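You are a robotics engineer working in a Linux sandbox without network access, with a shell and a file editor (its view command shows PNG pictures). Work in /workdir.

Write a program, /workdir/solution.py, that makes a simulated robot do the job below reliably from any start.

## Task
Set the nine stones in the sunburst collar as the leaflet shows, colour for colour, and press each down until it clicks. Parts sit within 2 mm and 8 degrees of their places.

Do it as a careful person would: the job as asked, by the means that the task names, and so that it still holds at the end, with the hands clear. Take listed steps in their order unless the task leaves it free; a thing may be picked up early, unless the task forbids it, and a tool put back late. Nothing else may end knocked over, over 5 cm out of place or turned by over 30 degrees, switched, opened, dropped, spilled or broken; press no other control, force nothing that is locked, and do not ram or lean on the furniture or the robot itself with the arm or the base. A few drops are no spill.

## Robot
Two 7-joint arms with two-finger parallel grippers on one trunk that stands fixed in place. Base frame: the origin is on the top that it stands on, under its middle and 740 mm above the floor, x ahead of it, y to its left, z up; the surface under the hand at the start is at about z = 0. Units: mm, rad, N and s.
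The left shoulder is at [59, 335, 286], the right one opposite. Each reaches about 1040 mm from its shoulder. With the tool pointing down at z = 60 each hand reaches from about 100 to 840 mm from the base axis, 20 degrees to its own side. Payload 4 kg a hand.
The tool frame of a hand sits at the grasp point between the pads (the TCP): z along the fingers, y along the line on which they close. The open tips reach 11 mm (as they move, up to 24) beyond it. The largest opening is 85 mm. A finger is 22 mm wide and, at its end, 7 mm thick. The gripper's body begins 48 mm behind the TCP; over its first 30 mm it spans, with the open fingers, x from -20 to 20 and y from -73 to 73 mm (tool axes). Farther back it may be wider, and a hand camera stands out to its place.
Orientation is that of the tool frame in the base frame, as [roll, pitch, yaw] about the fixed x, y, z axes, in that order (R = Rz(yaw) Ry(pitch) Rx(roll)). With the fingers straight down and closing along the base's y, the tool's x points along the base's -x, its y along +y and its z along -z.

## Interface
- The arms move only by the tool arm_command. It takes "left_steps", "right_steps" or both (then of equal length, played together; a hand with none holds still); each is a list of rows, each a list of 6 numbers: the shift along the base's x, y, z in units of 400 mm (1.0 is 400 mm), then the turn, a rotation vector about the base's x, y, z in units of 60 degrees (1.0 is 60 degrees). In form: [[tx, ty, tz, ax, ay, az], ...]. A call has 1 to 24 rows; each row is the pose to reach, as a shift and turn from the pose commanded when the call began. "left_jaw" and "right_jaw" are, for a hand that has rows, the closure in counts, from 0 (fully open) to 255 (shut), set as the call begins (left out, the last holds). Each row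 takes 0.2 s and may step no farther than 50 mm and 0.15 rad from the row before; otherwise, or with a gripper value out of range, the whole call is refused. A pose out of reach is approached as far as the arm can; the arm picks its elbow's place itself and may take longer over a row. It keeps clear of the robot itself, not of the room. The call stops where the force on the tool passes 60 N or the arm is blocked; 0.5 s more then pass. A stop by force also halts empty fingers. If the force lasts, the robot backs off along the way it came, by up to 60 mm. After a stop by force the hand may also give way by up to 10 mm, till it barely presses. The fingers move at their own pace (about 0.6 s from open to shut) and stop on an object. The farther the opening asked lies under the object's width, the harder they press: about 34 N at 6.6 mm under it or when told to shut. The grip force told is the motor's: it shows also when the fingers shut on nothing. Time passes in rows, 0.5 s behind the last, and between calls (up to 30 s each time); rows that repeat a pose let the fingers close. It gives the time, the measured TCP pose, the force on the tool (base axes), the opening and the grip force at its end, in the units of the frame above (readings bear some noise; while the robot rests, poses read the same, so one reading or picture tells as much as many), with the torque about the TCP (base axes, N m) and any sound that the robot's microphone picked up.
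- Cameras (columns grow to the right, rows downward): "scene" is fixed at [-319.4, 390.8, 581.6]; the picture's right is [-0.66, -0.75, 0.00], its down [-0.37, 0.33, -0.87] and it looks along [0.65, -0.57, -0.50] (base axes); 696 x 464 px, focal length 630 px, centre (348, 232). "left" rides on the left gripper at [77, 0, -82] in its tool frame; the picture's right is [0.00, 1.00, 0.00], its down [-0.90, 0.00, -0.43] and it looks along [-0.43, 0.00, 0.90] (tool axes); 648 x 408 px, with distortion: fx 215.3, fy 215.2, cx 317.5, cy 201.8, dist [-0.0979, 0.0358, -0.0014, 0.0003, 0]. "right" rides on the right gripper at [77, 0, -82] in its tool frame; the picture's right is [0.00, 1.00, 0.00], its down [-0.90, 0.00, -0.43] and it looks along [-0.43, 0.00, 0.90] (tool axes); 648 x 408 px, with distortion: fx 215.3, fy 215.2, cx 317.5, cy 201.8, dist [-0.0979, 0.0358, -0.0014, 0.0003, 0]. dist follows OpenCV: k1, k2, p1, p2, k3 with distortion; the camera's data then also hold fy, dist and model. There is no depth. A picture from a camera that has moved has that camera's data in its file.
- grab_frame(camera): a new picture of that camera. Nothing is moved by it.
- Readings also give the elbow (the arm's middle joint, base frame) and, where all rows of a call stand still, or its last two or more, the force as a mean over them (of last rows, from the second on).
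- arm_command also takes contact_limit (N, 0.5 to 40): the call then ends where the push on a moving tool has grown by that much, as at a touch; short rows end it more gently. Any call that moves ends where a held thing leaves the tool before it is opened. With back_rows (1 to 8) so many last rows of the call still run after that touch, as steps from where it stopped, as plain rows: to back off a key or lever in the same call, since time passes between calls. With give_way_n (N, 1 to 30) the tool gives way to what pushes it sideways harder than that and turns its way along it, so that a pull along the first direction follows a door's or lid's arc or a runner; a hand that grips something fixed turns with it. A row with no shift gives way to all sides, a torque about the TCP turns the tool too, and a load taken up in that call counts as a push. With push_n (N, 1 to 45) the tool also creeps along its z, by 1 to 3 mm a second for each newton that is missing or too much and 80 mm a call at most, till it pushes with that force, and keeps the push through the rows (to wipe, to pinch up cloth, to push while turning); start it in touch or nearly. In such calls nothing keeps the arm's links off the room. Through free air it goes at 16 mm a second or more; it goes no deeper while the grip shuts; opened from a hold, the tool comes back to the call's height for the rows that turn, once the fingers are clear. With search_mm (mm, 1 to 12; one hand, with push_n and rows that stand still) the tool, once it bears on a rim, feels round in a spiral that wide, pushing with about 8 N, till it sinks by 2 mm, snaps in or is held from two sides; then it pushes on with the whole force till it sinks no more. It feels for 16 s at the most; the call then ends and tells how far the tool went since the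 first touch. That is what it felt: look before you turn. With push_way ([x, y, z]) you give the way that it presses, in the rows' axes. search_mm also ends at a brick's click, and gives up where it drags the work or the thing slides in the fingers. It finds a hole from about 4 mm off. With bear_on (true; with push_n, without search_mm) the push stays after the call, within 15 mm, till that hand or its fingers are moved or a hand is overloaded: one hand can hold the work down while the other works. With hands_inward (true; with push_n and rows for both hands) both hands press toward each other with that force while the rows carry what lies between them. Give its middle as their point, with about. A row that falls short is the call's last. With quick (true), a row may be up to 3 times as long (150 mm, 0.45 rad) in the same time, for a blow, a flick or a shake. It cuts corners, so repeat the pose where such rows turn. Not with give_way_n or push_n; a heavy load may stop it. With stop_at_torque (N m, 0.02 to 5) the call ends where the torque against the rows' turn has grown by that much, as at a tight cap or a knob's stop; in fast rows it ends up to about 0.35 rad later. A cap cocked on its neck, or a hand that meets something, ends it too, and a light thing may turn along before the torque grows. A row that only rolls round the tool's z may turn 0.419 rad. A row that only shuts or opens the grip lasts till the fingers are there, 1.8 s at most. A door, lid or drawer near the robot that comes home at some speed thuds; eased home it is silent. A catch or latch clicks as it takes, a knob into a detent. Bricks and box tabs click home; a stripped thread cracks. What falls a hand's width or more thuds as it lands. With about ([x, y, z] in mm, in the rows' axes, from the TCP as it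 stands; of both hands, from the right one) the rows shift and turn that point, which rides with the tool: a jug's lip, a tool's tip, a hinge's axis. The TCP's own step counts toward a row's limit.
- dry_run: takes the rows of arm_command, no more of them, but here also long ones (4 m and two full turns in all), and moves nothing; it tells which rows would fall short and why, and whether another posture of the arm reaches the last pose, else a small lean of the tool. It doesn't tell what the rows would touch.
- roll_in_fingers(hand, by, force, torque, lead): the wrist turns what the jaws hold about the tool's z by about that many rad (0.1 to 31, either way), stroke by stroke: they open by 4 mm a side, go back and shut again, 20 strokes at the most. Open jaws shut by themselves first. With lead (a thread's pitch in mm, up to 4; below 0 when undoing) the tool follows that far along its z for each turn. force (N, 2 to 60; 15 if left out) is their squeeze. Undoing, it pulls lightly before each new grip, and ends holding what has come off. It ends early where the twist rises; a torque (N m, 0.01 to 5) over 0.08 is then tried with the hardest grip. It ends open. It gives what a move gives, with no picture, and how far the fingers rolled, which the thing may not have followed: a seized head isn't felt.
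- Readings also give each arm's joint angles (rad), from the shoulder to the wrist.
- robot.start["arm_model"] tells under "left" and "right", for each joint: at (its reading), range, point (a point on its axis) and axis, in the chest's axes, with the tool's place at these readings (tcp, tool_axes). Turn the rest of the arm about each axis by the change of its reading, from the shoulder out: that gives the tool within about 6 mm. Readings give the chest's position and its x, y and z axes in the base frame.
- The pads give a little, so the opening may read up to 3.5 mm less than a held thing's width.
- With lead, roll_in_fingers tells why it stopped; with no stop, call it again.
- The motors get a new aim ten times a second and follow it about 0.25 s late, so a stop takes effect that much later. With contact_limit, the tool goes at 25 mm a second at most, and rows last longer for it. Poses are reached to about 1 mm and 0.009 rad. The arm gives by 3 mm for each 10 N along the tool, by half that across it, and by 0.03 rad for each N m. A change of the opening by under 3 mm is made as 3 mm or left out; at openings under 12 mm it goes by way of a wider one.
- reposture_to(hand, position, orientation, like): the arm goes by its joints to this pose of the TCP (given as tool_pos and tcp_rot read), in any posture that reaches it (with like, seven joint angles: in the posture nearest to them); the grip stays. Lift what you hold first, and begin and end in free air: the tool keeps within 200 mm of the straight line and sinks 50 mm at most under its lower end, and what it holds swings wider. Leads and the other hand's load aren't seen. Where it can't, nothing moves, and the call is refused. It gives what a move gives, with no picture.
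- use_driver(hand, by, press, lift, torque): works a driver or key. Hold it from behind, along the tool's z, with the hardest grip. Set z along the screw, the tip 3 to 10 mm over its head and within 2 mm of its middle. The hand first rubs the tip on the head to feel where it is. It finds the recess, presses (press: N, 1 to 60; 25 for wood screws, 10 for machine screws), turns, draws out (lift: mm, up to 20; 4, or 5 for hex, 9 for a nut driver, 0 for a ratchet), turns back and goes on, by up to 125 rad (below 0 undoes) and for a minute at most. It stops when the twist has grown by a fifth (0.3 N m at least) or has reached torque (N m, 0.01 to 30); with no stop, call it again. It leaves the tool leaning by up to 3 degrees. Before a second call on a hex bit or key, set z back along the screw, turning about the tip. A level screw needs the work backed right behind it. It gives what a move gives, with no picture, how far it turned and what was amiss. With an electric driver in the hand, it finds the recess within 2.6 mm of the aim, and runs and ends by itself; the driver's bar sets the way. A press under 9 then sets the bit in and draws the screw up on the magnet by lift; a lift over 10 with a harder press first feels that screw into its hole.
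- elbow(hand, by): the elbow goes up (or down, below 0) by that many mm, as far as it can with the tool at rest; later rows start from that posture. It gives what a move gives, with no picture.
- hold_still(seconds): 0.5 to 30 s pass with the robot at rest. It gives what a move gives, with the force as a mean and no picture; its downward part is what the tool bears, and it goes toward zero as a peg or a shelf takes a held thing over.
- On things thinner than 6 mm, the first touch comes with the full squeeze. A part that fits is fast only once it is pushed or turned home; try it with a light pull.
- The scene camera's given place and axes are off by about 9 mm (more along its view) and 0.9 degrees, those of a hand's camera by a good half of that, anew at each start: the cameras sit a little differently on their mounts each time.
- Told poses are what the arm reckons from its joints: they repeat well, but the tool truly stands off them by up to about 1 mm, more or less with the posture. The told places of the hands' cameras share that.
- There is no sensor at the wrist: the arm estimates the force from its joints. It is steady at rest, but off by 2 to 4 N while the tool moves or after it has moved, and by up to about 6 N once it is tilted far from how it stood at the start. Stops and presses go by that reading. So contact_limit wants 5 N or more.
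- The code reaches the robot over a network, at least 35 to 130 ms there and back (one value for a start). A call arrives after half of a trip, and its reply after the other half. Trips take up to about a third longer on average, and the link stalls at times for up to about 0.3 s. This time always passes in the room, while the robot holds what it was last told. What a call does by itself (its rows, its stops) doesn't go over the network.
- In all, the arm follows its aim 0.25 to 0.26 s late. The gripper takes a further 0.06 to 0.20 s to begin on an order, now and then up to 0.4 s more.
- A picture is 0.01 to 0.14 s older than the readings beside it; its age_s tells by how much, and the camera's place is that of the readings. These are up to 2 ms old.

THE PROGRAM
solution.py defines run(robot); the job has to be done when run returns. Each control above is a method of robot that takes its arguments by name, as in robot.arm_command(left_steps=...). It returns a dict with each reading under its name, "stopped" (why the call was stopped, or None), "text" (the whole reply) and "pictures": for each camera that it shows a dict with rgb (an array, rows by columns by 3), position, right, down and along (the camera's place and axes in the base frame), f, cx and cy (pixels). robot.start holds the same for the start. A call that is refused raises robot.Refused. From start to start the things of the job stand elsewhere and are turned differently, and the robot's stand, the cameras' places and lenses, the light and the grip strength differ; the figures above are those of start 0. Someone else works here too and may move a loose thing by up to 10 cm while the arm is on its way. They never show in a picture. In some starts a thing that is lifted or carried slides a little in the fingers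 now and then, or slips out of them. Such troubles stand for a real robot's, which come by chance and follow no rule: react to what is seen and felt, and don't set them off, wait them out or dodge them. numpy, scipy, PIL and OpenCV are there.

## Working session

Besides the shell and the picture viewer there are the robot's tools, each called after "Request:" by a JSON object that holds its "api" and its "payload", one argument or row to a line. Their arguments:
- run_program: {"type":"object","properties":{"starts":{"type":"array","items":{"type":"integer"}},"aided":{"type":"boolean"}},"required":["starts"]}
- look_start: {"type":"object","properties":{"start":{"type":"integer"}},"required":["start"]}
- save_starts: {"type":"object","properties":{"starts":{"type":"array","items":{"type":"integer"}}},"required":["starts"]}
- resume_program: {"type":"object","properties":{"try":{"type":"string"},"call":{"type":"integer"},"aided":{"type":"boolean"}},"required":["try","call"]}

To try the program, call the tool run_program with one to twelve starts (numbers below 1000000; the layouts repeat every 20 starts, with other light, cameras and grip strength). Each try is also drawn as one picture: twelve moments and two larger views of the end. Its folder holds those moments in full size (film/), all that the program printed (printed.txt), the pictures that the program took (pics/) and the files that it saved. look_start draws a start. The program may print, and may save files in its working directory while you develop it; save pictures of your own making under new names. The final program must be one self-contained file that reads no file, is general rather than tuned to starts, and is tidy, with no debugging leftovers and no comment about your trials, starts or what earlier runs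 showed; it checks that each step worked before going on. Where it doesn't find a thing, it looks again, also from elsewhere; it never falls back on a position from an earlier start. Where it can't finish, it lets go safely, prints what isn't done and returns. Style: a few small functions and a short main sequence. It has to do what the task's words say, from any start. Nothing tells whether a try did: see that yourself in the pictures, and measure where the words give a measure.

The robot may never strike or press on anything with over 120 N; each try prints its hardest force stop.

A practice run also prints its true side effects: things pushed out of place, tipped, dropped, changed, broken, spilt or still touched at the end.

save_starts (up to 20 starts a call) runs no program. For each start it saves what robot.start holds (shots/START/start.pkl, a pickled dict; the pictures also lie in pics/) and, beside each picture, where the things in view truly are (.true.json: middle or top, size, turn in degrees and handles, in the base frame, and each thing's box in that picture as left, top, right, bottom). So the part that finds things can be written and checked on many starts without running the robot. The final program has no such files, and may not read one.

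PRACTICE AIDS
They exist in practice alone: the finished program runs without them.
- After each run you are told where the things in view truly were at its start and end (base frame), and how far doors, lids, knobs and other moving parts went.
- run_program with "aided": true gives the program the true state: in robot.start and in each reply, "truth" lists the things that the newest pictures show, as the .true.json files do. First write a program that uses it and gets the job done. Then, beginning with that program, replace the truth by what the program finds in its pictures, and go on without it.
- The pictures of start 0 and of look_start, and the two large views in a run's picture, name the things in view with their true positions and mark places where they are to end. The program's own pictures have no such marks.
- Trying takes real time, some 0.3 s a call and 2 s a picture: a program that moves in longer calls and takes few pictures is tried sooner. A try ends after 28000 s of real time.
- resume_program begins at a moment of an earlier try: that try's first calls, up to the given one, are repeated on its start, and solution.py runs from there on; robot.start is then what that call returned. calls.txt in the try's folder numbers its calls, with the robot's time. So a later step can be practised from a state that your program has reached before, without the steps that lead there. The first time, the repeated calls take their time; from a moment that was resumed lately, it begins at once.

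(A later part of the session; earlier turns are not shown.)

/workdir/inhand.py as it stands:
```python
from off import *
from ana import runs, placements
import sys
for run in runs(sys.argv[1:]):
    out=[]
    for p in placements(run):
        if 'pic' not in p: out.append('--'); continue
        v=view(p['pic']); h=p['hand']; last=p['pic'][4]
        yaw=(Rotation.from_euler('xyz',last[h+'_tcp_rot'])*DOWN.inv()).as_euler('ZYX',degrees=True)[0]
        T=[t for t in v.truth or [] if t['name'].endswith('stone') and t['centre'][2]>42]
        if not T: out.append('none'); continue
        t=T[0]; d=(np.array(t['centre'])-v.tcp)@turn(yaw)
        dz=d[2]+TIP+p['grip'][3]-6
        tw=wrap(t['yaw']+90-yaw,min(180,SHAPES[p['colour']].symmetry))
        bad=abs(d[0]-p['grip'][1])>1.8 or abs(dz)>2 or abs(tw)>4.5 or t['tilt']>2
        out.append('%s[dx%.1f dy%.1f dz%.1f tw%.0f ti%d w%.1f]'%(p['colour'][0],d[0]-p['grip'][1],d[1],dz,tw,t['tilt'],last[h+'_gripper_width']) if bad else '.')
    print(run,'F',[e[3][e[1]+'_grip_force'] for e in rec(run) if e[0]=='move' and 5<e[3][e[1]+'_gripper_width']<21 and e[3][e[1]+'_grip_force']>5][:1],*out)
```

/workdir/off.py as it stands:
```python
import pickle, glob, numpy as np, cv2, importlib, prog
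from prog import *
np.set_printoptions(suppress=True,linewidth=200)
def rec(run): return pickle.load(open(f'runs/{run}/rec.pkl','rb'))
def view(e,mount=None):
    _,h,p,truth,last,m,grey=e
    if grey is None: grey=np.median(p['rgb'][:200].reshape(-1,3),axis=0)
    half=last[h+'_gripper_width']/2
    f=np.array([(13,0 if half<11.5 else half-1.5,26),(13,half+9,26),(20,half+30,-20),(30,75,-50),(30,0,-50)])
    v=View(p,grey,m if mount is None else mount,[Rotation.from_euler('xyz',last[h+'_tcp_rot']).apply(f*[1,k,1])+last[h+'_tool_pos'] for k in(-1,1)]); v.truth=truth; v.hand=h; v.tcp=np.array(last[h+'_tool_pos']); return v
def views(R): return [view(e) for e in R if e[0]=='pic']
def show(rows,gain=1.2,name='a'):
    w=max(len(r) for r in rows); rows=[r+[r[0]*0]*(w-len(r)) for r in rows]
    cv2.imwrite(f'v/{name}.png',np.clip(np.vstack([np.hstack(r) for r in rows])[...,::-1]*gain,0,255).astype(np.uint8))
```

```bash
cd /workdir; python ana.py 017 | cut -c1-330; python inhand.py 017; python moves.py 017
```

```text
017_start35 r4.5(-3.1|-4.4*) w4.3(-3.0|-3.9*) b4.6(-2.5|-3.8*) b4.4(-0.4,-0.2,-2.5|-3.8*) p5.1(-2.3|-2.6,3.0*) p4.3(-3.0|-4.3*) t4.3(-2.8|-4.0*) t4.7(-2.2|-4.6*) t4.7(-2.9|-4.1*)
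      PRINT Setback: the teal stone isn't where it was seen
017_start43 r4.2(-1.6,-1.8,0.6,-1.8|-2.9*) w4.5(-2.8|-4.7*) b4.6(-2.5|-4.6*) b4.6(-2.5|-4.7*) p4.6(-0.6,-0.5,-1.7,-1.5,-0.3,-2.0,-1.4,-0.4,-1.9,-0.5|-12.9,-26.0) p4.1(-3.0|-4.3*) p5.2(-2.2|-5.1*) t4.4(-2.6|-4.5*) t4.3(-2.4|-4.4*) t4.6(-3.4|-4.9*)
      PRINT Setback: the red stone isn't between the fingers
      PRINT Setback: the purple stone doesn't find its seat
017_start60 r4.4(-3.1|-4.4*) w4.3(-2.5|-4.3*) b4.2(-2.9|-4.4*) b4.5(-2.9|-4.8*) p4.4(-2.9|-4.7*) p4.4(-2.5|-4.3*) t4.3(-2.8|-4.5*) t3.8(-2.1,-2.1,-2.9|-4.1*) t4.3(-3.0|-4.1*)
017_start61 r4.1(-2.6|-4.3*) w4.8(-3.3|-4.9*) b4.4(-2.5|-4.8*) b4.5(-2.9|-4.9*) p4.6(-1.5,-1.3,-1.1,-2.2|-4.4,3.6*) p4.3(-2.7|-4.4*) t4.9(-0.7,-0.7,-1.5,-0.6,-1.9,-0.6,-0.1,-2.0,0.0,-1.2|-12.1,-26.8) t4.5(-2.8|-4.7*) t4.2(-2.8|-4.4*) t4.5(-3.4|-4.6*)
      PRINT Setback: the teal stone doesn't find its seat
      PRINT Setback: the teal stone isn't between the fingers
017_start62 r4.7(-3.2|-4.9*) w4.2(-2.5|-4.3*) b4.5(-2.9|-4.8*) b4.6(-2.7|-4.9*) p4.7(-1.1,-0.9,-2.1,-1.7,-0.4,-2.1,-0.5,-0.3,-2.3|-4.6,3.4*) p4.6(-2.4|-4.7*) t4.1(-2.4|-4.2*) t4.9(-3.5|-5.2*) t4.5(-2.6|-4.6*)
017_start63 r4.9(-3.0|-4.5*) w4.5(1.3,3.3,1.6,1.4,1.3,4.8|) b4.7(-2.6|-4.9*) b4.5(-2.9|-4.6*) p4.4(-3.1|-4.8*) p4.5(-3.1|-4.8*) t5.0(-3.0|-5.3*) t4.6(-2.9|-5.0*) t4.1(-2.7|-4.0*)
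      PRINT Setback: the white stone has slipped
      PRINT Setback: the purple stone isn't between the fingers
017_start64 r4.3(-3.1|-4.4*) w4.7(-2.6|-5.0*) b4.3(-2.9|-4.6*) b4.7(-3.5|-5.0*) p4.6(-2.7|-4.9*) p4.2(-2.7|-4.7*) t3.9(-1.4,-1.7,-2.2|-3.5,4.3*) t4.4(-2.8|-4.7*) t4.5(-2.3|-3.6,3.6*)
017_start65 r4.9(-3.2|-4.4*) w4.7(-3.2|-4.9*) b4.6(-1.3,-1.4,-1.5,-1.3,-1.1,-1.2,1.0,-1.2|-4.8*) b4.4(-1.6,0.4,-1.6,-1.9|-4.4*) p4.9(-4.1|-4.1,3.2*) p4.5(-2.8|-4.6*) t4.9(-3.1|-5.1*) t4.1(-2.4|-4.2*) t4.3(-3.0|-4.4*)
017_start66 r4.4(-3.0|-4.0*) w4.3(-2.4|-4.5*) b4.4(-2.6|-4.5*) b4.6(-2.8|-4.3*) p4.2(-2.6|-4.3*) p4.2(-2.7|-4.4*) t3.9(-3.2|-4.0) t4.4(-0.2,-0.4,-0.3,-0.6,-0.3,-0.3,-0.5,-0.3,-0.6,-0.3|-11.8,-25.9) t4.5(-2.8|-4.7*) t4.4(-2.4|-3.8*)
      PRINT Setback: the teal stone doesn't find its seat
017_start67 r4.5(-2.9|-4.2*) w4.6(-3.2|-4.9*) b4.7(-2.7|-4.7*) b4.2(-2.6|-4.7*) p4.6(-2.7|-4.7*) p4.7(-2.6|-5.0*) t4.3(-0.8,-0.4,-0.9,-0.7,-0.5,-0.7,-0.4,-0.7,-0.9,-0.5|-12.7,-26.5) t4.3(-2.4|-4.4*) t4.8(-2.3|-4.9*) t3.9(-2.4|-4.2*)
      PRINT Setback: the teal stone doesn't find its seat
017_start68 r5.0(-2.9|-4.1*) w4.2(-2.8|-3.8*) b4.4(-2.9|-4.1*) b4.7(-2.9|-4.1*) p4.7(-2.9|-4.0*) p4.7(-2.7|-3.8*) t3.9(-2.2|-2.6,4.3*) t4.8(-2.7|-4.2*) t4.1(-2.0,-2.0,-2.7|-4.0*)
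017_start69 r4.3(-2.6|-4.1*) w4.6(-2.8|-4.9*) b4.2(-2.5|-4.0*) b4.7(-2.7|-4.2*) p4.2(-2.6|-2.8,4.1*) p4.8(-2.7|-4.2*) t4.4(-2.8|-4.1*) t4.5(-0.3,-0.2,-0.2,-0.6,-0.1,-0.3,-0.4,-0.3,-2.6|-3.9*) t4.9(-0.7,-0.7,-0.7,-1.8,-0.5,-0.6,-1.3,-0.3,-0.3,-0.4|-12.2,-26.2) t4.6(-0.3,-0.3,-1.4,-1.2,-0.6,-0.9,-0.6,-0.6,-1.9,-0.4|-12.4,-26.5) t4
      PRINT Setback: the teal stone doesn't find its seat
      PRINT Setback: the teal stone doesn't find its seat
017_start35 F [44.0] . . . . p[dx0.4 dy0.2 dz1.1 tw-7 ti0 w15.7] . . . t[dx1.8 dy0.4 dz-0.0 tw-0 ti0 w15.7]
017_start43 F [30.9] . . . . p[dx0.4 dy-0.8 dz-0.5 tw-8 ti0 w15.6] . . . . .
017_start60 F [42.8] . . . . . . . . .
017_start61 F [20.8] . . . . p[dx0.8 dy-0.5 dz-0.3 tw-12 ti1 w15.7] . t[dx1.2 dy1.4 dz1.3 tw16 ti1 w15.7] . . t[dx2.5 dy1.0 dz1.5 tw0 ti1 w15.7]
017_start62 F [20.9] . . . . p[dx-0.3 dy-0.2 dz-0.5 tw-9 ti1 w15.6] . . . .
017_start63 F [25.0] r[dx2.1 dy0.4 dz0.9 tw-0 ti0 w19.5] w[dx1.0 dy-0.3 dz-3.2 tw0 ti12 w12.8] . . p[dx2.1 dy0.3 dz0.4 tw1 ti0 w15.5] . . . .
017_start64 F [28.8] . . . . . . . . t[dx-0.4 dy-0.4 dz0.7 tw-5 ti0 w15.5]
017_start65 F [31.1] . . . . p[dx1.9 dy0.7 dz1.4 tw-2 ti0 w15.6] . . . .
017_start66 F [42.1] . . . . . . . t[dx2.6 dy-0.8 dz0.6 tw2 ti0 w15.6] . .
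017_start67 F [38.2] . . . . . . t[dx0.4 dy-1.6 dz-0.3 tw-12 ti0 w15.5] . . .
017_start68 F [44.6] . . . . . . . . .
017_start69 F [33.8] . . . . . . . . t[dx-0.8 dy-0.8 dz0.1 tw-7 ti1 w15.6] t[dx0.6 dy-0.4 dz0.2 tw-5 ti0 w15.6] .
```

```bash
cd /workdir && cat prog.py
```

```text
"""Sets the nine stones in the sunburst collar, in the leaflet's order, and presses each home.

Lengths are in mm and angles in degrees. A pose is [x, y, z, yaw] in the base frame.
"""
from collections import namedtuple
from contextlib import suppress

import cv2
import numpy as np
from scipy import ndimage
from scipy.optimize import least_squares, minimize
from scipy.spatial.transform import Rotation

Shape = namedtuple("Shape", "outline symmetry width")
Seat = namedtuple("Seat", "colour x y")
Stone = namedtuple("Stone", "colour pose")
Grip = namedtuple("Grip", "ahead twist height")  # how a stone lies in the fingers

ROUND = Shape([(10.35 * np.cos(a), 10.35 * np.sin(a)) for a in np.radians(range(15, 360, 30))], 30, 20)
SQUARE = Shape([(7, -4.8), (7, 4.8), (4.8, 7), (-4.8, 7), (-7, 4.8), (-7, -4.8), (-4.8, -7), (4.8, -7)], 90, 14)
DROP = Shape([(11, 0), (1.4, 6.3), (-3.7, 7.85), (-8.7, 5.3), (-11, 0), (-8.7, -5.3), (-3.7, -7.85), (1.4, -6.3)],
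             360, 15.7)
SHAPES = {"red": ROUND, "white": SQUARE, "black": SQUARE, "purple": DROP, "teal": DROP}

# The leaflet's steps, with each seat's place in the collar (the hub lies toward +x).
SEATS = [Seat("red", 33.8, 0), Seat("white", -0.2, 0), Seat("black", 15.3, 28.5), Seat("black", 15.3, -28.5),
         Seat("purple", -15.45, 36.75), Seat("purple", -15.45, -36.75),
         Seat("teal", 15.05, 60.25), Seat("teal", -26.85, 0), Seat("teal", 15.05, -60.25)]

BLOCK = np.array([61.7, 87.3])  # half sides of the blue block that holds the collar
CORNERS = [[1, -1], [1, 1], [-1, 1], [-1, -1]]
HUB, RECESS = np.array([33.8, 0, 0]), 80.4  # middle and radius of the block's recess
TOP, TRAY = 30.0, 4.0  # height of the block and the seats' rims; of a tray's floor
TIP, TRAVEL = 24.0, 78.0  # fingertips beyond the TCP; TCP height that clears all stones
WIDE, OPEN, SHUT = 0, 174, 255  # jaw counts
DOWN = Rotation.from_euler("y", 180, degrees=True)
SEARCH = [(0, 0), (1.3, 0), (-1.3, 0), (0, 1.3), (0, -1.3), (0, 0), (1.6, 1.6), (-1.6, -1.6), (-1.6, 1.6), (1.6, -1.6)]
TRIES = 6


class Setback(Exception):
    """A step didn't work."""


# ---------------------------------------------------------------- geometry

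def turn(yaw):
    c, s = np.cos(np.radians(yaw)), np.sin(np.radians(yaw))
    return np.array([[c, -s, 0], [s, c, 0], [0, 0, 1]])


def place(points, pose):
    return np.asarray(points, float) @ turn(pose[3]).T + pose[:3]


def wrap(angle, period):
    return (angle + period / 2) % period - period / 2


def circle(angles):
    return np.c_[np.cos(np.radians(angles)), np.sin(np.radians(angles)), np.zeros(len(angles))]


def along(polygon, step):
    """Evenly spread points on a counter-clockwise polygon, their outward normals and their lengths."""
    polygon = np.asarray(polygon, float)
    sides = np.roll(polygon, -1, axis=0) - polygon
    lengths = np.linalg.norm(sides, axis=1) + 1e-9
    counts = np.ceil(lengths / step).astype(int)
    side = np.repeat(np.arange(len(sides)), counts)
    share = np.concatenate([(np.arange(n) + 0.5) / n for n in counts])
    normals = sides[side, ::-1] * [1, -1] / lengths[side, None]
    return polygon[side] + sides[side] * share[:, None], normals, (lengths / counts)[side]


def level(points):
    return np.pad(points, ((0, 0), (0, 1)))


def descend(cost, start, stride):
    """The local minimum of a cost over [x, y, yaw] steps, and its value."""
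    simplex = start + np.vstack([np.zeros(3), np.diag(stride)])
    result = minimize(cost, start, method="Nelder-Mead",
                      options={"initial_simplex": simplex, "xatol": stride[0] / 10, "fatol": np.inf})
    return result.x, result.fun


# ---------------------------------------------------------------- seeing

class View:
    """A hand camera's picture, balanced so that the table is grey, with the fingers' bulk in it."""

    def __init__(self, picture, grey, mount, fingers):
        self.picture, self.fingers = picture, fingers
        self.rgb = cv2.GaussianBlur((picture["rgb"] * (120 / grey)).astype(np.float32), (0, 0), 0.6)
        self.remount(mount)

    def remount(self, mount):
        """Corrects the told camera by a shift and a rotation vector in its own axes."""
        told = np.array([self.picture[axis] for axis in ("right", "down", "along")])
        self.eye = self.picture["position"] + mount[:3] @ told
        self.axes = Rotation.from_rotvec(mount[3:]).as_matrix().T @ told

    def project(self, points):
        lens, local = self.picture, (points - self.eye) @ self.axes.T
        x, y = np.moveaxis(local[..., :2] / np.maximum(local[..., 2:], 1), -1, 0)
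        k1, k2, p1, p2, k3 = lens["dist"]
        r = np.minimum(x * x + y * y, 6)
        gain = 1 + r * (k1 + r * (k2 + r * k3))
        return np.stack([lens["f"] * (x * gain + 2 * p1 * x * y + p2 * (r + 2 * x * x)) + lens["cx"],
                         lens["fy"] * (y * gain + 2 * p2 * x * y + p1 * (r + 2 * y * y)) + lens["cy"]], -1)

    def sample(self, pixels):
        grid = pixels.reshape(-1, pixels.shape[-2], 2).astype(np.float32)
        return cv2.remap(self.rgb, grid, None, cv2.INTER_LINEAR).reshape(*pixels.shape[:-1], 3)

    def frames(self, pixels):
        return ((pixels > 4) & (pixels < np.array(self.rgb.shape[1::-1]) - 5)).all(-1)

    def shows(self, points):
        """Which points are in the picture and not behind the hand."""
        pixels = self.project(points)
        hulls = [cv2.convexHull(self.project(finger).astype(np.float32)) for finger in self.fingers]
        return self.frames(pixels) & [all(cv2.pointPolygonTest(hull, tuple(p), False) < 0 for hull in hulls)
                                      for p in pixels]

    def plan(self, middle, half, step):
        """A square of a level plane: its points and their colours."""
        offsets = np.arange(-half, half + 1, step)
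        points = np.stack(np.meshgrid(offsets, offsets, [0], indexing="ij"), -1)[:, :, 0] + middle
        return points, self.sample(self.project(points))


def blueness(rgb):
    return (rgb[..., 2] - rgb[..., :2].mean(-1)) / (rgb.mean(-1) + 10)


def find_block(view):
    """The rough pose of the blue block with its half-round recess, or None."""
    points, rgb = view.plan([300, 0, TOP], 360, 3)
    blue = np.clip(blueness(cv2.blur(rgb, (3, 3))), 0, 0.4)
    grid, matches = view.plan([0, 0, 0], 120, 3)[0], []
    for yaw in range(-180, 180, 5):
        local = grid @ turn(yaw)
        recess = (np.linalg.norm(local - HUB, axis=-1) < RECESS) & (local[..., 0] < 45)
        model = (abs(local[..., :2]) < BLOCK).all(-1) & ~recess
        contrast = np.float32(model / model.sum() - ~model / (~model).sum())
        _, score, _, (col, row) = cv2.minMaxLoc(cv2.matchTemplate(blue, contrast, cv2.TM_CCORR))
        matches.append((score, *points[row + 40, col + 40], yaw))
    score, *pose = max(matches)
    return np.array(pose, float) if score > 0.14 else None


def block_edges(view, pose, reach):
    """Points on the block's edges, the pixels where they are seen and the edges' normals there."""
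    points, normals = map(level, along(BLOCK * CORNERS, 4)[:2])
    facing = (((view.eye - pose[:3]) @ turn(pose[3]) - points) * normals).sum(1) > -3
    rough = reach > 3
    if rough:
        points[facing, 2] = -TOP
    else:
        arc = circle(np.arange(98, 263, 3))
        points, normals = np.vstack([points[~facing], HUB + arc * RECESS]), np.vstack([normals[~facing], -arc])
    pixels = view.project(place(points[:, None] + normals[:, None] * np.linspace(-reach, reach, 41)[:, None], pose))
    rgb, each = view.sample(pixels), np.arange(len(points))
    if rough:
        edge = ndimage.gaussian_filter1d(blueness(rgb), 1.5, axis=1, order=1).argmin(1)
        good = (blueness(rgb[each, np.maximum(edge - 4, 0)]) > 0.2) & (rgb[each, np.minimum(edge + 6, 40)].mean(1) > 40)
    else:
        edge = np.linalg.norm(ndimage.gaussian_filter1d(rgb, 2, axis=1, order=1), axis=2).argmax(1)
        good = blueness(rgb[:, :4].mean(1)) > 0.25
    good &= view.frames(pixels).all(1) & (edge > 1) & (edge < 39)
    tangents = view.project(place(points + np.cross(normals, [0, 0, 1]), pose)) - pixels[:, 20]
    across = tangents[:, ::-1] * [1, -1] / np.linalg.norm(tangents, axis=1)[:, None]
    return points[good], pixels[each, edge][good], across[good]


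def calibrate(views, block):
    """The camera's mount and the block's pose that agree with all views, or None."""
    def misfit(x):
        for view, slack in zip(views, x[10:].reshape(-1, 6)):
            view.remount(x[:6] + slack)
        return np.concatenate([((view.project(place(points, x[6:10])) - pixels) * across).sum(1)
                               for view, (points, pixels, across) in zip(views, edges)])

    start = x = np.r_[np.zeros(6), block, np.zeros(6 * len(views))]
    stiffness = np.r_[np.repeat([0.04, 15], 3), 0, 0, 10, 0, np.tile(np.repeat([3.5, 700], 3), len(views))]
    for reach in (22, 12, 5, 2, 1.5):
        edges = [block_edges(view, x[6:10], reach) for view in views]
        x = least_squares(lambda x: np.r_[misfit(x), (x - start) * stiffness], x,
                          loss="soft_l1", f_scale=reach / 5, x_scale="jac", max_nfev=15).x
        errors = abs(misfit(x))
    return (x[:6], x[6:10]) if len(errors) > 200 and np.median(errors) < 0.45 else None


def fit_collar(view, collar, seats):
    """The collar's pose from the bright rims of its empty seats; it has a little play in the block."""
    rims = []
    for seat in seats:
        points, normals, _ = along(SHAPES[seat.colour].outline, 1)
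        rims.append([level(points + normals * out + [seat.x, seat.y]) for out in (1.15, 2.55)])
    rims = np.concatenate(rims, axis=1)
    rims = rims[:, view.shows(place(rims[1], collar))]

    def cost(step):
        inner, outer = view.sample(view.project(place(rims, collar + np.insert(step, 2, 0)))).mean(-1)
        return step @ step / 3 - np.clip((inner - outer) / (inner + outer + 20), -0.1, 0.15).sum()

    start = min((np.array([x, y, 0.0]) for x in range(-2, 3) for y in range(-2, 3)), key=cost)
    trust = len(seats) / (len(SEATS) + 3)
    return collar + trust * np.insert(descend(cost, start, [0.5, 0.5, 0.5])[0], 2, 0)


def fit_stone(view, stone, any_yaw=False):
    """The stone moved onto its outline in the picture, and the contrast along that outline."""
    shape, (x, y, z, yaw) = SHAPES[stone.colour], stone.pose
    rings = [(1, 8), (0.55, 12)] + [(1, 0)] * (stone.colour != "white")  # white's wall looks like the tray
    body = np.array([(u * size, v * size, height) for size, height in rings for u, v in shape.outline])
    own = np.median(view.sample(view.project(place(body[body[:, 2] > 0] * [0.7, 0.7, 1], stone.pose))), axis=0)

    def cost(guess, gap):
        hull = cv2.convexHull(view.project(place(body, np.insert(guess, 2, z))).astype(np.float32))[:, 0]
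        points, normals, lengths = along(hull, 0.7)
        outer, inner = np.linalg.norm(view.sample(points + gap * np.array([normals, -normals])) - own, axis=-1)
        return -np.average(np.clip(outer - inner, -10, 60), weights=lengths)

    yaws = np.arange(0, shape.symmetry, min(shape.symmetry / 2, 30)) if any_yaw else [yaw]
    fits = [descend(lambda g: cost(g, 2) + np.hypot(g[0] - x, g[1] - y) ** 2 / 6, np.array([x, y, a]), [2, 2, 10])
            for a in yaws]
    (x, y, yaw), value = descend(lambda g: cost(g, 0.8), min(fits, key=lambda fit: fit[1])[0], [0.5, 0.5, 2.5])
    return Stone(stone.colour, np.array([x, y, z, wrap(yaw, shape.symmetry)])), -value


def disc(outer, inner=-1):
    radius = np.hypot(*np.mgrid[-outer:outer + 1, -outer:outer + 1])
    inside = (radius <= outer) & (radius > inner)
    return np.float32(inside / inside.sum())


def stands_out(view, colour, point):
    """Whether a blob lies in plain view on even ground that isn't a bluish bead tray."""
    core, ring = (point + radius * circle(np.arange(0, 360, 6)) for radius in (4, 19))
    if not view.shows(core).all() or view.shows(ring).mean() < 0.5:
        return False
    core, ring = view.sample(view.project(core)).mean(-1), view.sample(view.project(ring[view.shows(ring)]))
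    dark, bright = np.percentile(ring.mean(-1), [30, 80])
    contrast = {"white": np.median(core) > 1.13 * bright, "black": np.percentile(core, 30) < 0.6 * dark}
    return bright < 1.5 * dark and np.percentile(blueness(ring), 70) < 0.045 and contrast.get(colour, True)


def find_stones(view, middle, half, block):
    """The loose stones around a place, spares included, with rough positions."""
    points, rgb = view.plan([*middle[:2], TRAY + 6], half, 1)
    light = rgb.mean(-1) / (cv2.medianBlur(np.uint8(np.clip(rgb.mean(-1), 0, 255)), 45) + 1.0)
    pale = np.ptp(rgb, axis=-1) < 0.2 * rgb.mean(-1) + 12
    r, g, b = np.moveaxis(rgb + 5, -1, 0)
    masks = {"red": r > 1.7 * np.maximum(g, b), "purple": (b > 1.35 * g) & (r > 1.1 * g),
             "teal": (np.minimum(g, b) > 1.3 * r) & (b > 0.8 * g), "spare": g > 1.45 * b,
             "black": pale & (light < 0.6), "white": pale & (light > 1.12)}
    stones = []
    for colour, mask in masks.items():
        score = cv2.filter2D(np.float32(mask), -1, disc(7)) - cv2.filter2D(np.float32(mask), -1, disc(19, 15))
        blobs, count = ndimage.label(score > 0.4)
        for index in range(1, count + 1):
            point = np.average(points[blobs == index], axis=0, weights=score[blobs == index] - 0.39)
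            local = (point - block[:3]) @ turn(block[3])
            on_block = (abs(local[:2]) < BLOCK).all() or (abs(local[:2]) < [BLOCK[0] + 25, 14]).all()
            known = any(np.linalg.norm((stone.pose[:3] - point)[:2]) < 13 for stone in stones)
            if not (on_block or known) and point[0] < block[0] + 170 and stands_out(view, colour, point):
                stones.append(Stone(colour, np.array([*point[:2], TRAY, 0])))
    return stones


def find_stray(view, bare, collar, colour, filled):
    """A stone that lies where the bare block showed none, other than in the filled seats; or None."""
    points, now = view.plan(collar[:3] + [0, 0, 7], 95, 1)
    free = np.float32((abs((points - collar[:3]) @ turn(collar[3]))[..., :2] < BLOCK - 2).all(-1))
    for seat in filled:
        outline = place(level(np.array(SHAPES[seat.colour].outline) * 1.3 + [seat.x, seat.y]), collar)
        cv2.fillConvexPoly(free, np.int32((outline - points[0, 0])[:, 1::-1].round()), 0)
    score = np.inf
    for play in [np.zeros(3), *1.2 * circle(range(0, 360, 60))]:
        before = bare.sample(bare.project(points + play))
        change = cv2.filter2D((now - before * np.median(now / (before + 1))) * free[..., None], -1, disc(6))
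        score = np.minimum(score, abs(change.mean(-1)) + 1.5 * np.ptp(change, axis=-1))
    if score.max() < 45:
        return None
    blobs, _ = ndimage.label(score > 0.8 * score.max())
    x, y, _ = points[blobs == blobs.flat[score.argmax()]].mean(0)
    return fit_stone(view, Stone(colour, np.array([x, y, TOP - 2, 0])), True)[0]


# ---------------------------------------------------------------- moving
< truncated lines 295-364 >
...{self.name} arm fell short")

    def to_height(self, z, **how):
        return self.move([*self.aim[:2], z], **how)

    def fingers(self, jaw):
        self.move(self.aim, jaw=jaw)

    def reaches(self, pose):
        """Whether the level hand gets over a pose and down to it."""
        swing = pose[3] - self.angles(self.aim_turn)[0]
        over = np.r_[([*pose[:2], TRAVEL] - self.aim) / 400, 0, 0, swing / 60]
        down = over - [0, 0, (TRAVEL - TIP - pose[2]) / 400, 0, 0, 0]
        rows = np.vstack([np.linspace(over / 12, over, 12), down])
        return "short" not in self.call("dry_run", **{self.name + "_steps": rows.tolist()})["text"]

    def look(self):
        picture = self.call("grab_frame", camera=self.name)["pictures"][self.name]
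        if self.grey is None:
            self.grey = np.median(picture["rgb"][:200].reshape(-1, 3), axis=0)
        half = self.width / 2
        finger = np.array([(13, 0 if self.grip else half - 1.5, 26), (13, half + 9, 26), (20, half + 30, -20),
                           (30, 75, -50), (30, 0, -50)])
        fingers = [self.rotation.apply(finger * [1, side, 1]) + self.position for side in (-1, 1)]
        return View(picture, self.grey, self.mount, fingers)

    def unfold(self):
        """Takes up the resting pose beside the work, in a posture that leaves the wrist room to turn."""
        self.move([330, self.aim[1], 340])
        rest, turned = np.array([260.0, 480 * self.side, 320]), attitude(90 * self.side)
        reply = self.robot.reposture_to(hand=self.name, position=rest.tolist(), like=[-0.63, 0.2, 0, 1.7, 0, 1.2, 2.2],
                                        orientation=turned.as_euler("xyz").tolist())
        self.read(reply)
        self.aim, self.aim_turn = rest, turned
        self.settle(reply, 0.2)

    def enter(self):
        self.move([330, 0, 300], 0)

    def leave(self):
        self.enter()
        self.move([260, 480 * self.side, 320], 90 * self.side)


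# ---------------------------------------------------------------- the steps

def look_down(hand):
    hand.move(place([BLOCK[0], 0, 65], hand.block), hand.block[3], jaw=OPEN)
    return hand.look()


def measure_block(hand):
    """Finds the block, calibrates the hand's camera on it and feels the height of its top."""
    for x, y, z in ((300, 0, 180), (330, 60, 220), (260, -60, 220), (300, 0, 260)):
        hand.mount = np.zeros(6)
        hand.move([x, y, z], 0, 20, jaw=WIDE)
        block = find_block(hand.look())
        if block is None:
            continue
        views = []
        for yaw, pitch, height in ((160, 0, 90), (80, 0, 90), (0, 22, 110), (0, 0, 100)):
            hand.move([*block[:2], height], yaw * hand.side, pitch)
            views.append(hand.look())
        fit = calibrate(views, block)
        if fit:
            hand.mount, hand.block = fit
            hand.bare = look_down(hand)
            hand.collar = fit_collar(hand.bare, hand.block, SEATS)
            hand.move(place([BLOCK[0] - 3, 0, TIP + 10], hand.block))
            touched = hand.to_height(TOP + TIP - 8, step=1, limit=7)
            hand.touch_level = hand.position[2]
            hand.to_height(TRAVEL)
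            if touched and abs(hand.touch_level - TOP - TIP) < 5:
                return
    raise Setback("the collar wasn't found")


def survey(hand, ahead=80, aside=180):
    """The stones on the far side of the block, which is the side that this arm reaches best."""
    with suppress(Setback):  # as far as the arm gets will do
        hand.move(hand.block[:3] + [ahead, -aside * hand.side, 150], 0, 15, jaw=OPEN)
    view = hand.look()
    found = find_stones(view, hand.position - [80, 0, 0], 220, hand.block)
    return [fit_stone(view, stone, True)[0] if stone.colour in SHAPES else stone for stone in found]


def plan_grip(hand, stone, obstacles):
    """The reachable yaw that leaves the open fingers the most room, square to the stone if it can be; or None."""
    shape = SHAPES[stone.colour]
    walls = place(level(along((BLOCK - 4) * CORNERS, 8)[0]), hand.block) if stone.pose[2] < TOP / 2 else []
    near = np.reshape([*obstacles, *walls], (-1, 3)) - stone.pose[:3]

    def cost(yaw):
        x, y, _ = abs(near @ turn(yaw)).T
        overlap = np.min([20 - x, shape.width / 2 + 19 - y, y - 2], axis=0).max(initial=0)
        failures = sum(np.linalg.norm(pose[:2] - stone.pose[:2]) < 10 and abs(wrap(yaw - pose[3], 180)) < 25
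                       for pose in hand.blocked)
        return abs(yaw) + 100 * overlap + 400 * failures + (250 if askew(stone, yaw) else 0)

    yaws = stone.pose[3] + np.arange(-360, 361, 30)
    yaws = sorted(yaws[abs(yaws - 80 * hand.side) < 170], key=cost)
    return next((yaw for yaw in yaws if hand.reaches([*stone.pose[:3], yaw])), None)


def askew(stone, yaw):
    return abs(wrap(stone.pose[3] - yaw, min(SHAPES[stone.colour].symmetry, 180))) > 15


def approach(hand, stone, yaw):
    """Hovers over the stone until a close look agrees with the hand's pose."""
    for _ in range(4):
        hand.move([*stone.pose[:2], TRAVEL], yaw, jaw=OPEN)
        view, last = hand.look(), np.array([*stone.pose[:3], yaw])
        stones = find_stones(view, stone.pose, 130, hand.block)
        alike = [other for other in stones if other.colour == stone.colour]
        if not alike:
            break
        nearest = min(alike, key=lambda other: np.linalg.norm((other.pose - last)[:2]))
        stone, contrast = fit_stone(view, nearest, True)
        yaw = plan_grip(hand, stone, [other.pose[:3] for other in stones if other is not nearest])
        if yaw is None:
            break
        if contrast > 10 and np.linalg.norm((stone.pose - last)[:2]) < 6 and abs(yaw - last[3]) < 40:
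            return stone, yaw, view
    raise Setback(f"the {stone.colour} stone isn't where it was seen")


def straddle(hand, stone, yaw, width):
    """Lowers the open fingers on both sides of a stone; tells the height of what they touch."""
    hand.move([*stone.pose[:2], TRAVEL], yaw, jaw=opening(width))
    if not hand.to_height(stone.pose[2] + TIP + 16, step=5, limit=12):
        hand.to_height(stone.pose[2] + TIP - 12, step=1.5, limit=7)
    return TOP + hand.position[2] - hand.touch_level


def square_up(hand, yaw):
    """Turns the jaws about the twelve-sided stone to where they close farthest, which is on two flats."""
    yaws, widths = yaw + np.array([0, 10, -10]), []
    for trial in yaws:
        hand.move(hand.aim, trial)
        hand.fingers(SHUT)
        widths.append(hand.width)
        hand.fingers(opening(ROUND.width))
    narrowest = np.angle(-np.exp(12j * np.radians(yaws)) @ widths, deg=True) / 12
    hand.move(hand.aim, yaw + wrap(narrowest - yaw, ROUND.symmetry))


def holds(hand, colour):
    return abs(hand.width - SHAPES[colour].width) < 1.2


def pick(hand, stone, yaw):
    """Feels for the floor beside the stone, and grips it just high enough to clear a seat's rim."""
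    stone, yaw, view = approach(hand, stone, yaw)
    shape = SHAPES[stone.colour]
    hand.blocked.append(np.array([*stone.pose[:3], yaw]))
    hand.places.append(hand.blocked[-1])
    if askew(stone, yaw):
        move_away(hand, stone, yaw, hand.places[0])
    felt = straddle(hand, stone, yaw, shape.width)
    if felt > TRAY + 5.5:
        raise Setback("something is under the fingers")
    floor = felt if felt < TRAY + 1.5 else TRAY  # else a finger is on the tray's rim
    bottom = hand.touch_level + floor - TOP
    stone, _ = fit_stone(view, Stone(stone.colour, np.array([*stone.pose[:2], floor, stone.pose[3]])))
    hand.to_height(max(bottom + 4.6, hand.position[2] + 1))
    if shape is ROUND:
        square_up(hand, yaw)
    hand.fingers(SHUT)
    if not holds(hand, stone.colour):
        let_go(hand)
        raise Setback(f"the {stone.colour} stone isn't between the fingers")
    hand.blocked.pop()
    yaw = hand.angles(hand.rotation)[0]
    hand.source = np.array([*hand.position[:2], floor, yaw])
    hand.grip = Grip(((stone.pose[:3] - hand.position) @ turn(yaw))[0], stone.pose[3] - yaw, hand.position[2] - bottom)
    hand.to_height(TRAVEL)


def feel_in(hand, seat, empty):
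    """Lowers the held stone on its seat, and around it, until it sinks below the rim."""
    grip, yaw = hand.grip, hand.collar[3]
    if SHAPES[seat.colour] is DROP:
        yaw += 180 * hand.side * (abs(wrap(grip.twist, 360)) > 90) - wrap(grip.twist, 180)
    hand.move(place([25, 0, TRAVEL - TOP], [*place([seat.x, seat.y, 0], hand.collar), yaw]), yaw)
    hand.collar = fit_collar(hand.look(), hand.collar, empty)
    middle = place([seat.x, seat.y, 0], hand.collar) - turn(yaw) @ [grip.ahead, 0, 0]
    rim = hand.touch_level + grip.height
    hand.move([*middle[:2], TRAVEL - 6])
    for offset in SEARCH:
        hand.move([*(middle[:2] + offset), rim + 4])
        if holds(hand, seat.colour):
            hand.to_height(rim - 8, step=1, limit=7)
        if not holds(hand, seat.colour):
            raise Setback(f"the {seat.colour} stone has slipped")
        if hand.clicked or hand.position[2] < rim - 2.1:
            return
        rim = max(rim, hand.position[2])  # the stone may have slid down in the fingers
        hand.to_height(rim + 4)
    raise Setback(f"the {seat.colour} stone doesn't find its seat")


def let_go(hand):
    hand.fingers(opening(hand.width))
    hand.grip = None
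    hand.to_height(TRAVEL)


def press_top(hand, seat, limits):
    """Presses with the shut fingertips on a seat; tells how high over the rim they were stopped."""
    for limit in limits:
        hand.move(place([seat.x, seat.y, TRAVEL - TOP], hand.collar), jaw=SHUT)
        hand.to_height(hand.touch_level + 15)
        hand.to_height(hand.touch_level - 15, step=1.5, limit=limit)
        height = hand.position[2] - hand.touch_level
        hand.to_height(TRAVEL)
        if hand.clicked or height < 5:
            break
    return height


def press_home(hand, seat):
    """Presses the stone until it clicks: first in the grip, then with the fingertips."""
    if not hand.clicked:
        hand.to_height(hand.aim[2] - 22, step=1, limit=28)
    let_go(hand)
    if not hand.clicked:
        press_top(hand, seat, [30, 40])
    if not hand.clicked:
        raise Setback(f"the {seat.colour} stone doesn't click")


def put_back(hand):
    """Sets a held stone down at its source, and leaves the hand clear."""
    with suppress(Setback):
        hand.to_height(max(hand.aim[2], TRAVEL))
        if hand.grip and hand.width > 5:
            hand.move([*hand.source[:2], TRAVEL], hand.source[3])
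    with suppress(Setback):
        if hand.grip and hand.width > 5:
            hand.to_height(TIP - 8, step=2.5, limit=8)
    if hand.grip:
        let_go(hand)


def move_away(hand, stone, yaw, target):
    """Takes a stone that lies badly by any two sides, to be put back at a free place and picked anew."""
    straddle(hand, stone, yaw, 20)
    hand.to_height(hand.position[2] + 1)
    hand.fingers(SHUT)
    hand.grip, hand.source = Grip(0, 0, 0), target
    raise Setback(f"the {stone.colour} stone has to be laid down again")


def account_for(hand, seat, filled):
    """After a setback, clears the block of a stone left on it; tells whether that stone is home after all."""
    middle = place([seat.x, seat.y, 0], hand.collar)
    stray = find_stray(look_down(hand), hand.bare, hand.collar, seat.colour, filled)
    if not hand.clicked and (stray is None or np.linalg.norm((stray.pose[:3] - middle)[:2]) < 2):
        if press_top(hand, seat, [7, 30]) > 5:
            stray = stray or Stone(seat.colour, np.r_[middle, hand.collar[3]])
    if stray and not hand.clicked:
        yaw = plan_grip(hand, stray, [place([other.x, other.y, 0], hand.collar) for other in filled])
        hand.blocked.append(np.array([*stray.pose[:3], yaw]))
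        move_away(hand, stray, yaw, hand.source)
    return hand.clicked


class Bench:
    """Both hands, of which one works at a time, and the stones that they have seen."""

    def __init__(self, robot):
        self.hands, self.active = [Hand(robot, "left"), Hand(robot, "right")], None
        self.stones, self.empty = {}, list(SEATS)
        self.troubles = (Setback, robot.Refused)

    def use(self, hand):
        if hand is not self.active:
            if self.active:
                self.active.leave()
            self.active = hand
            hand.enter()
        return hand

    def prepare(self, hand):
        measure_block(self.use(hand))
        self.stones[hand] = survey(hand)

    def find(self, colour):
        """A stone of this colour and the hand that saw it; looks again, from several places, if none is known."""
        hands = sorted(self.hands, key=lambda hand: hand is not self.active)
        spots = [(80, 180), (20, 250), (40, 90)]
        for looker, spot in [(None, None)] + [(hand, spot) for spot in spots for hand in hands]:
            if looker:
                self.stones[looker] = survey(self.use(looker), *spot)
            for hand in hands:
                for index, stone in enumerate(self.stones[hand]):
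                    if stone.colour == colour:
                        return hand, self.stones[hand].pop(index)
        raise Setback(f"no {colour} stone was found")

    def fetch(self, colour):
        finder, stone = self.find(colour)
        for hand in sorted(self.hands, key=lambda hand: hand is not finder):
            yaw = plan_grip(self.use(hand), stone, [other.pose[:3] for other in self.stones[finder]])
            if yaw is not None:
                return pick(hand, stone, yaw)
        raise Setback(f"the {colour} stone is out of reach")

    def fill(self, seat):
        filled = [other for other in SEATS if other not in self.empty]
        if self.active.source is None or not account_for(self.active, seat, filled):
            self.active.source, self.active.clicked = None, False
            self.fetch(seat.colour)
            feel_in(self.active, seat, self.empty)
            press_home(self.active, seat)
        self.active.source, self.active.clicked = None, False
        self.empty.remove(seat)

    def attempt(self, step, subject):
        """Tries a step until it works, and frees the working hand after each setback."""
        for _ in range(TRIES):
            try:
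                step(subject)
                return True
            except self.troubles as setback:
                print("Setback:", setback)
                if self.active:
                    with suppress(*self.troubles):
                        put_back(self.active)
        return False


def run(robot):
    bench = Bench(robot)
    if all(bench.attempt(step, hand) for step in (Hand.unfold, bench.prepare) for hand in bench.hands):
        for seat in SEATS:
            bench.attempt(bench.fill, seat)
        bench.attempt(Hand.enter, bench.active)
    for seat in bench.empty:
        print(f"Not done: the {seat.colour} stone at ({seat.x}, {seat.y}) of the collar.")
```

```bash
cd /workdir && cat dbg.py mk.sh ana.py && ls runs | tail -30
```

```text
# ======== development harness (not part of the final program)
import pickle, builtins, traceback, time
_LOG = open('log.txt', 'w'); _REC = []; _ST = {'last': None}
def log(*a): builtins.print(*a, file=_LOG, flush=True)
def print(*a): log('PRINT', *a)
def _fmt(x):
    if isinstance(x, Hand): return x.name
    if isinstance(x, View): return 'view%d' % x.picture['n']
    if isinstance(x, (tuple, list)): return '(' + ' '.join(_fmt(v) for v in x[:9]) + ')'
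    if isinstance(x, np.ndarray): return '[' + ' '.join('%.2f' % v if abs(v) > .05 else '%.3f' % v for v in x.ravel()[:8]) + ']'
    if isinstance(x, float): return '%.2f' % x
    return str(x)
def _trace(name):
    f = globals()[name]
    def g(*a, **k):
        try: r = f(*a, **k)
        except Setback as e:
            log('#', name, 'SETBACK', e); raise
        if name == 'pick': r = (a[0].source, *a[0].grip)
        log('#', name, _fmt(a)[:110], '->', _fmt(r)); _REC.append((name, [x for x in a if not isinstance(x, (Hand, View, list))], list(r) if name=='survey' else r if name not in ('approach',) else r[:2]))
        return r
    globals()[name] = g
for _n in TRACED: _trace(_n)
class _Robot:
    def __init__(s, robot): s.r = robot; s.start = robot.start; s.Refused = robot.Refused; s.n = 0; s.calls = 0
    def __getattr__(s, name):
        def call(**k):
            if s.calls > 800: raise SystemExit('cap')
            r = getattr(s.r, name)(**k); s.calls += 1
            if name == 'grab_frame':
                p = r['pictures'][k['camera']]; p['n'] = s.n; s.n += 1
                h = _ST['hands'][k['camera']]
                _REC.append(('pic', k['camera'], p, r.get('truth'), _ST['last'], h.mount, h.grey)); log(s.calls, 'pic', p['n'])
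            elif name == 'dry_run':
                if 'short' in r['text']: log(s.calls, 'dry', r['text'][:150])
            else:
                h = k.get('hand') or ('left' if 'left_steps' in k else 'right'); _ST['last'] = {a: b for a, b in r.items() if a != 'pictures'}
                R = Rotation.from_euler('xyz', r[h + '_tcp_rot']) * DOWN.inv()
                ex = [l[:60] if 'as was asked' not in l else 'TOUCH ' + l[11:18] for l in r['text'].split('\n') if not l.startswith(('t:', 'left_', 'right_', 'chest', 'truth')) and 'joints allow' not in l]
                log(s.calls, h[0], 't', r['t'], r[h + '_tool_pos'], 'yaw %.1f' % R.as_euler('ZYX', degrees=True)[0], 'w', r[h + '_gripper_width'], r[h + '_grip_force'], 'F', r[h + '_contact_force'], k.get('contact_limit', ''), k.get(h + '_jaw', ''), *ex)
                _REC.append(('move', h, k.get('contact_limit'), _ST['last']))
            return r
        return call
_init = Hand.__init__
def _init2(s, robot, name):
    _init(s, robot, name); _ST.setdefault('hands', {})[name] = s
Hand.__init__ = _init2
_run = run
def run(robot):
    try: _run(_Robot(robot))
    except SystemExit: builtins.print('CAP')
    except BaseException:
        log(traceback.format_exc()); raise
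    finally: pickle.dump(_plain(_REC), open('rec.pkl', 'wb'))
def _plain(x):
    if isinstance(x, (tuple, list)): return [_plain(v) for v in x]
    return None if isinstance(x, (Hand, View)) else x

if DROPS:
    _feel = feel_in; _rng = np.random.default_rng(); _n = {}
    def feel_in(hand, seat, empty):
        _n[seat] = _n.get(seat, 0) + 1
        if _n[seat] == 1:
            goal = place([seat.x + 25, seat.y, TRAVEL - TOP], hand.collar); here = hand.aim.copy()
            if _rng.random() < .35:
                hand.move(goal - [25, 0, 0] + [*_rng.normal(0, 2.5, 2), -_rng.uniform(0, 12)], 0); hand.fingers(SHUT - 3 * (hand.width + 3))
            else:
                hand.move(here + (goal - here) * _rng.uniform(.15, .75), 0); hand.move(goal, jaw=SHUT - 3 * (hand.width + 3))
            hand.fingers(SHUT); log('FORCED DROP')
        return _feel(hand, seat, empty)
#!/bin/bash
cd /workdir; (cat prog.py; echo; echo "DROPS=${1:-0}; TRACED='find_block calibrate fit_collar survey approach pick feel_in press_home put_back fit_stone find_stray move_away straddle press_top account_for'.split()"; cat dbg.py) > solution.py; python -c "import ast;ast.parse(open('solution.py').read())"
import sys,re
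from off import *
def runs(pat): return sorted([g.split('/')[1] for p in pat for g in glob.glob(f'runs/{p}*/rec.pkl')],key=lambda s:(s[:3],int(s.split('start')[1].split('_')[0])))
def placements(run):
    R=rec(run); out=[]; lev={}; cur=None; pic=None
    for e in R:
        if e[0]=='pic': pic=e
        if e[0]=='move' and e[2] and e[1] not in lev: lev[e[1]]=e[3][e[1]+'_tool_pos'][2]
        if e[0]=='pick': cur=dict(run=run,colour=e[1][0][0],grip=e[2],touch=[],press=[],hand=pic[1],w=None); out.append(cur)
        if cur and e[0]=='fit_collar' and not cur.get('done'): cur['collar']=e[2]; cur['pic']=pic
        if e[0]=='move' and cur and e[2] and 'collar' in cur and not cur.get('done'):
            p=np.array(e[3][e[1]+'_tool_pos']); z=p[2]-lev[e[1]]-cur['grip'][3]
            (cur['touch'] if e[2]==7 else cur['press']).append((round(z,1),'snap' in e[3]['text'],p)); cur['w']=cur['w'] or e[3][e[1]+'_gripper_width']
        if cur and e[0] in('press_home','put_back'): cur['done']=e[0]
    return out
if __name__=='__main__':
    for run in runs(sys.argv[1:]):
        P=placements(run); L=open(f'runs/{run}/log.txt').read()
        print(run,' '.join(p['colour'][0]+'%.1f'%p['grip'][3]+'('+','.join(str(t[0])+'*'*t[1] for t in p['touch'])+'|'+','.join(str(t[0])+'*'*t[1] for t in p['press'])+')' for p in P))
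        for l in L.split('\n'):
            if l.startswith(('PRINT','Traceback')): print('     ',l[:140])
014_start31
014_start33
015_start14
015_start15
015_start16
015_start17
016_start34
016_start35
016_start36
016_start37
016_start38
016_start39
016_start41
016_start43
016_start44
016_start45
016_start49
016_start52
017_start35
017_start43
017_start60
017_start61
017_start62
017_start63
017_start64
017_start65
017_start66
017_start67
017_start68
017_start69
```

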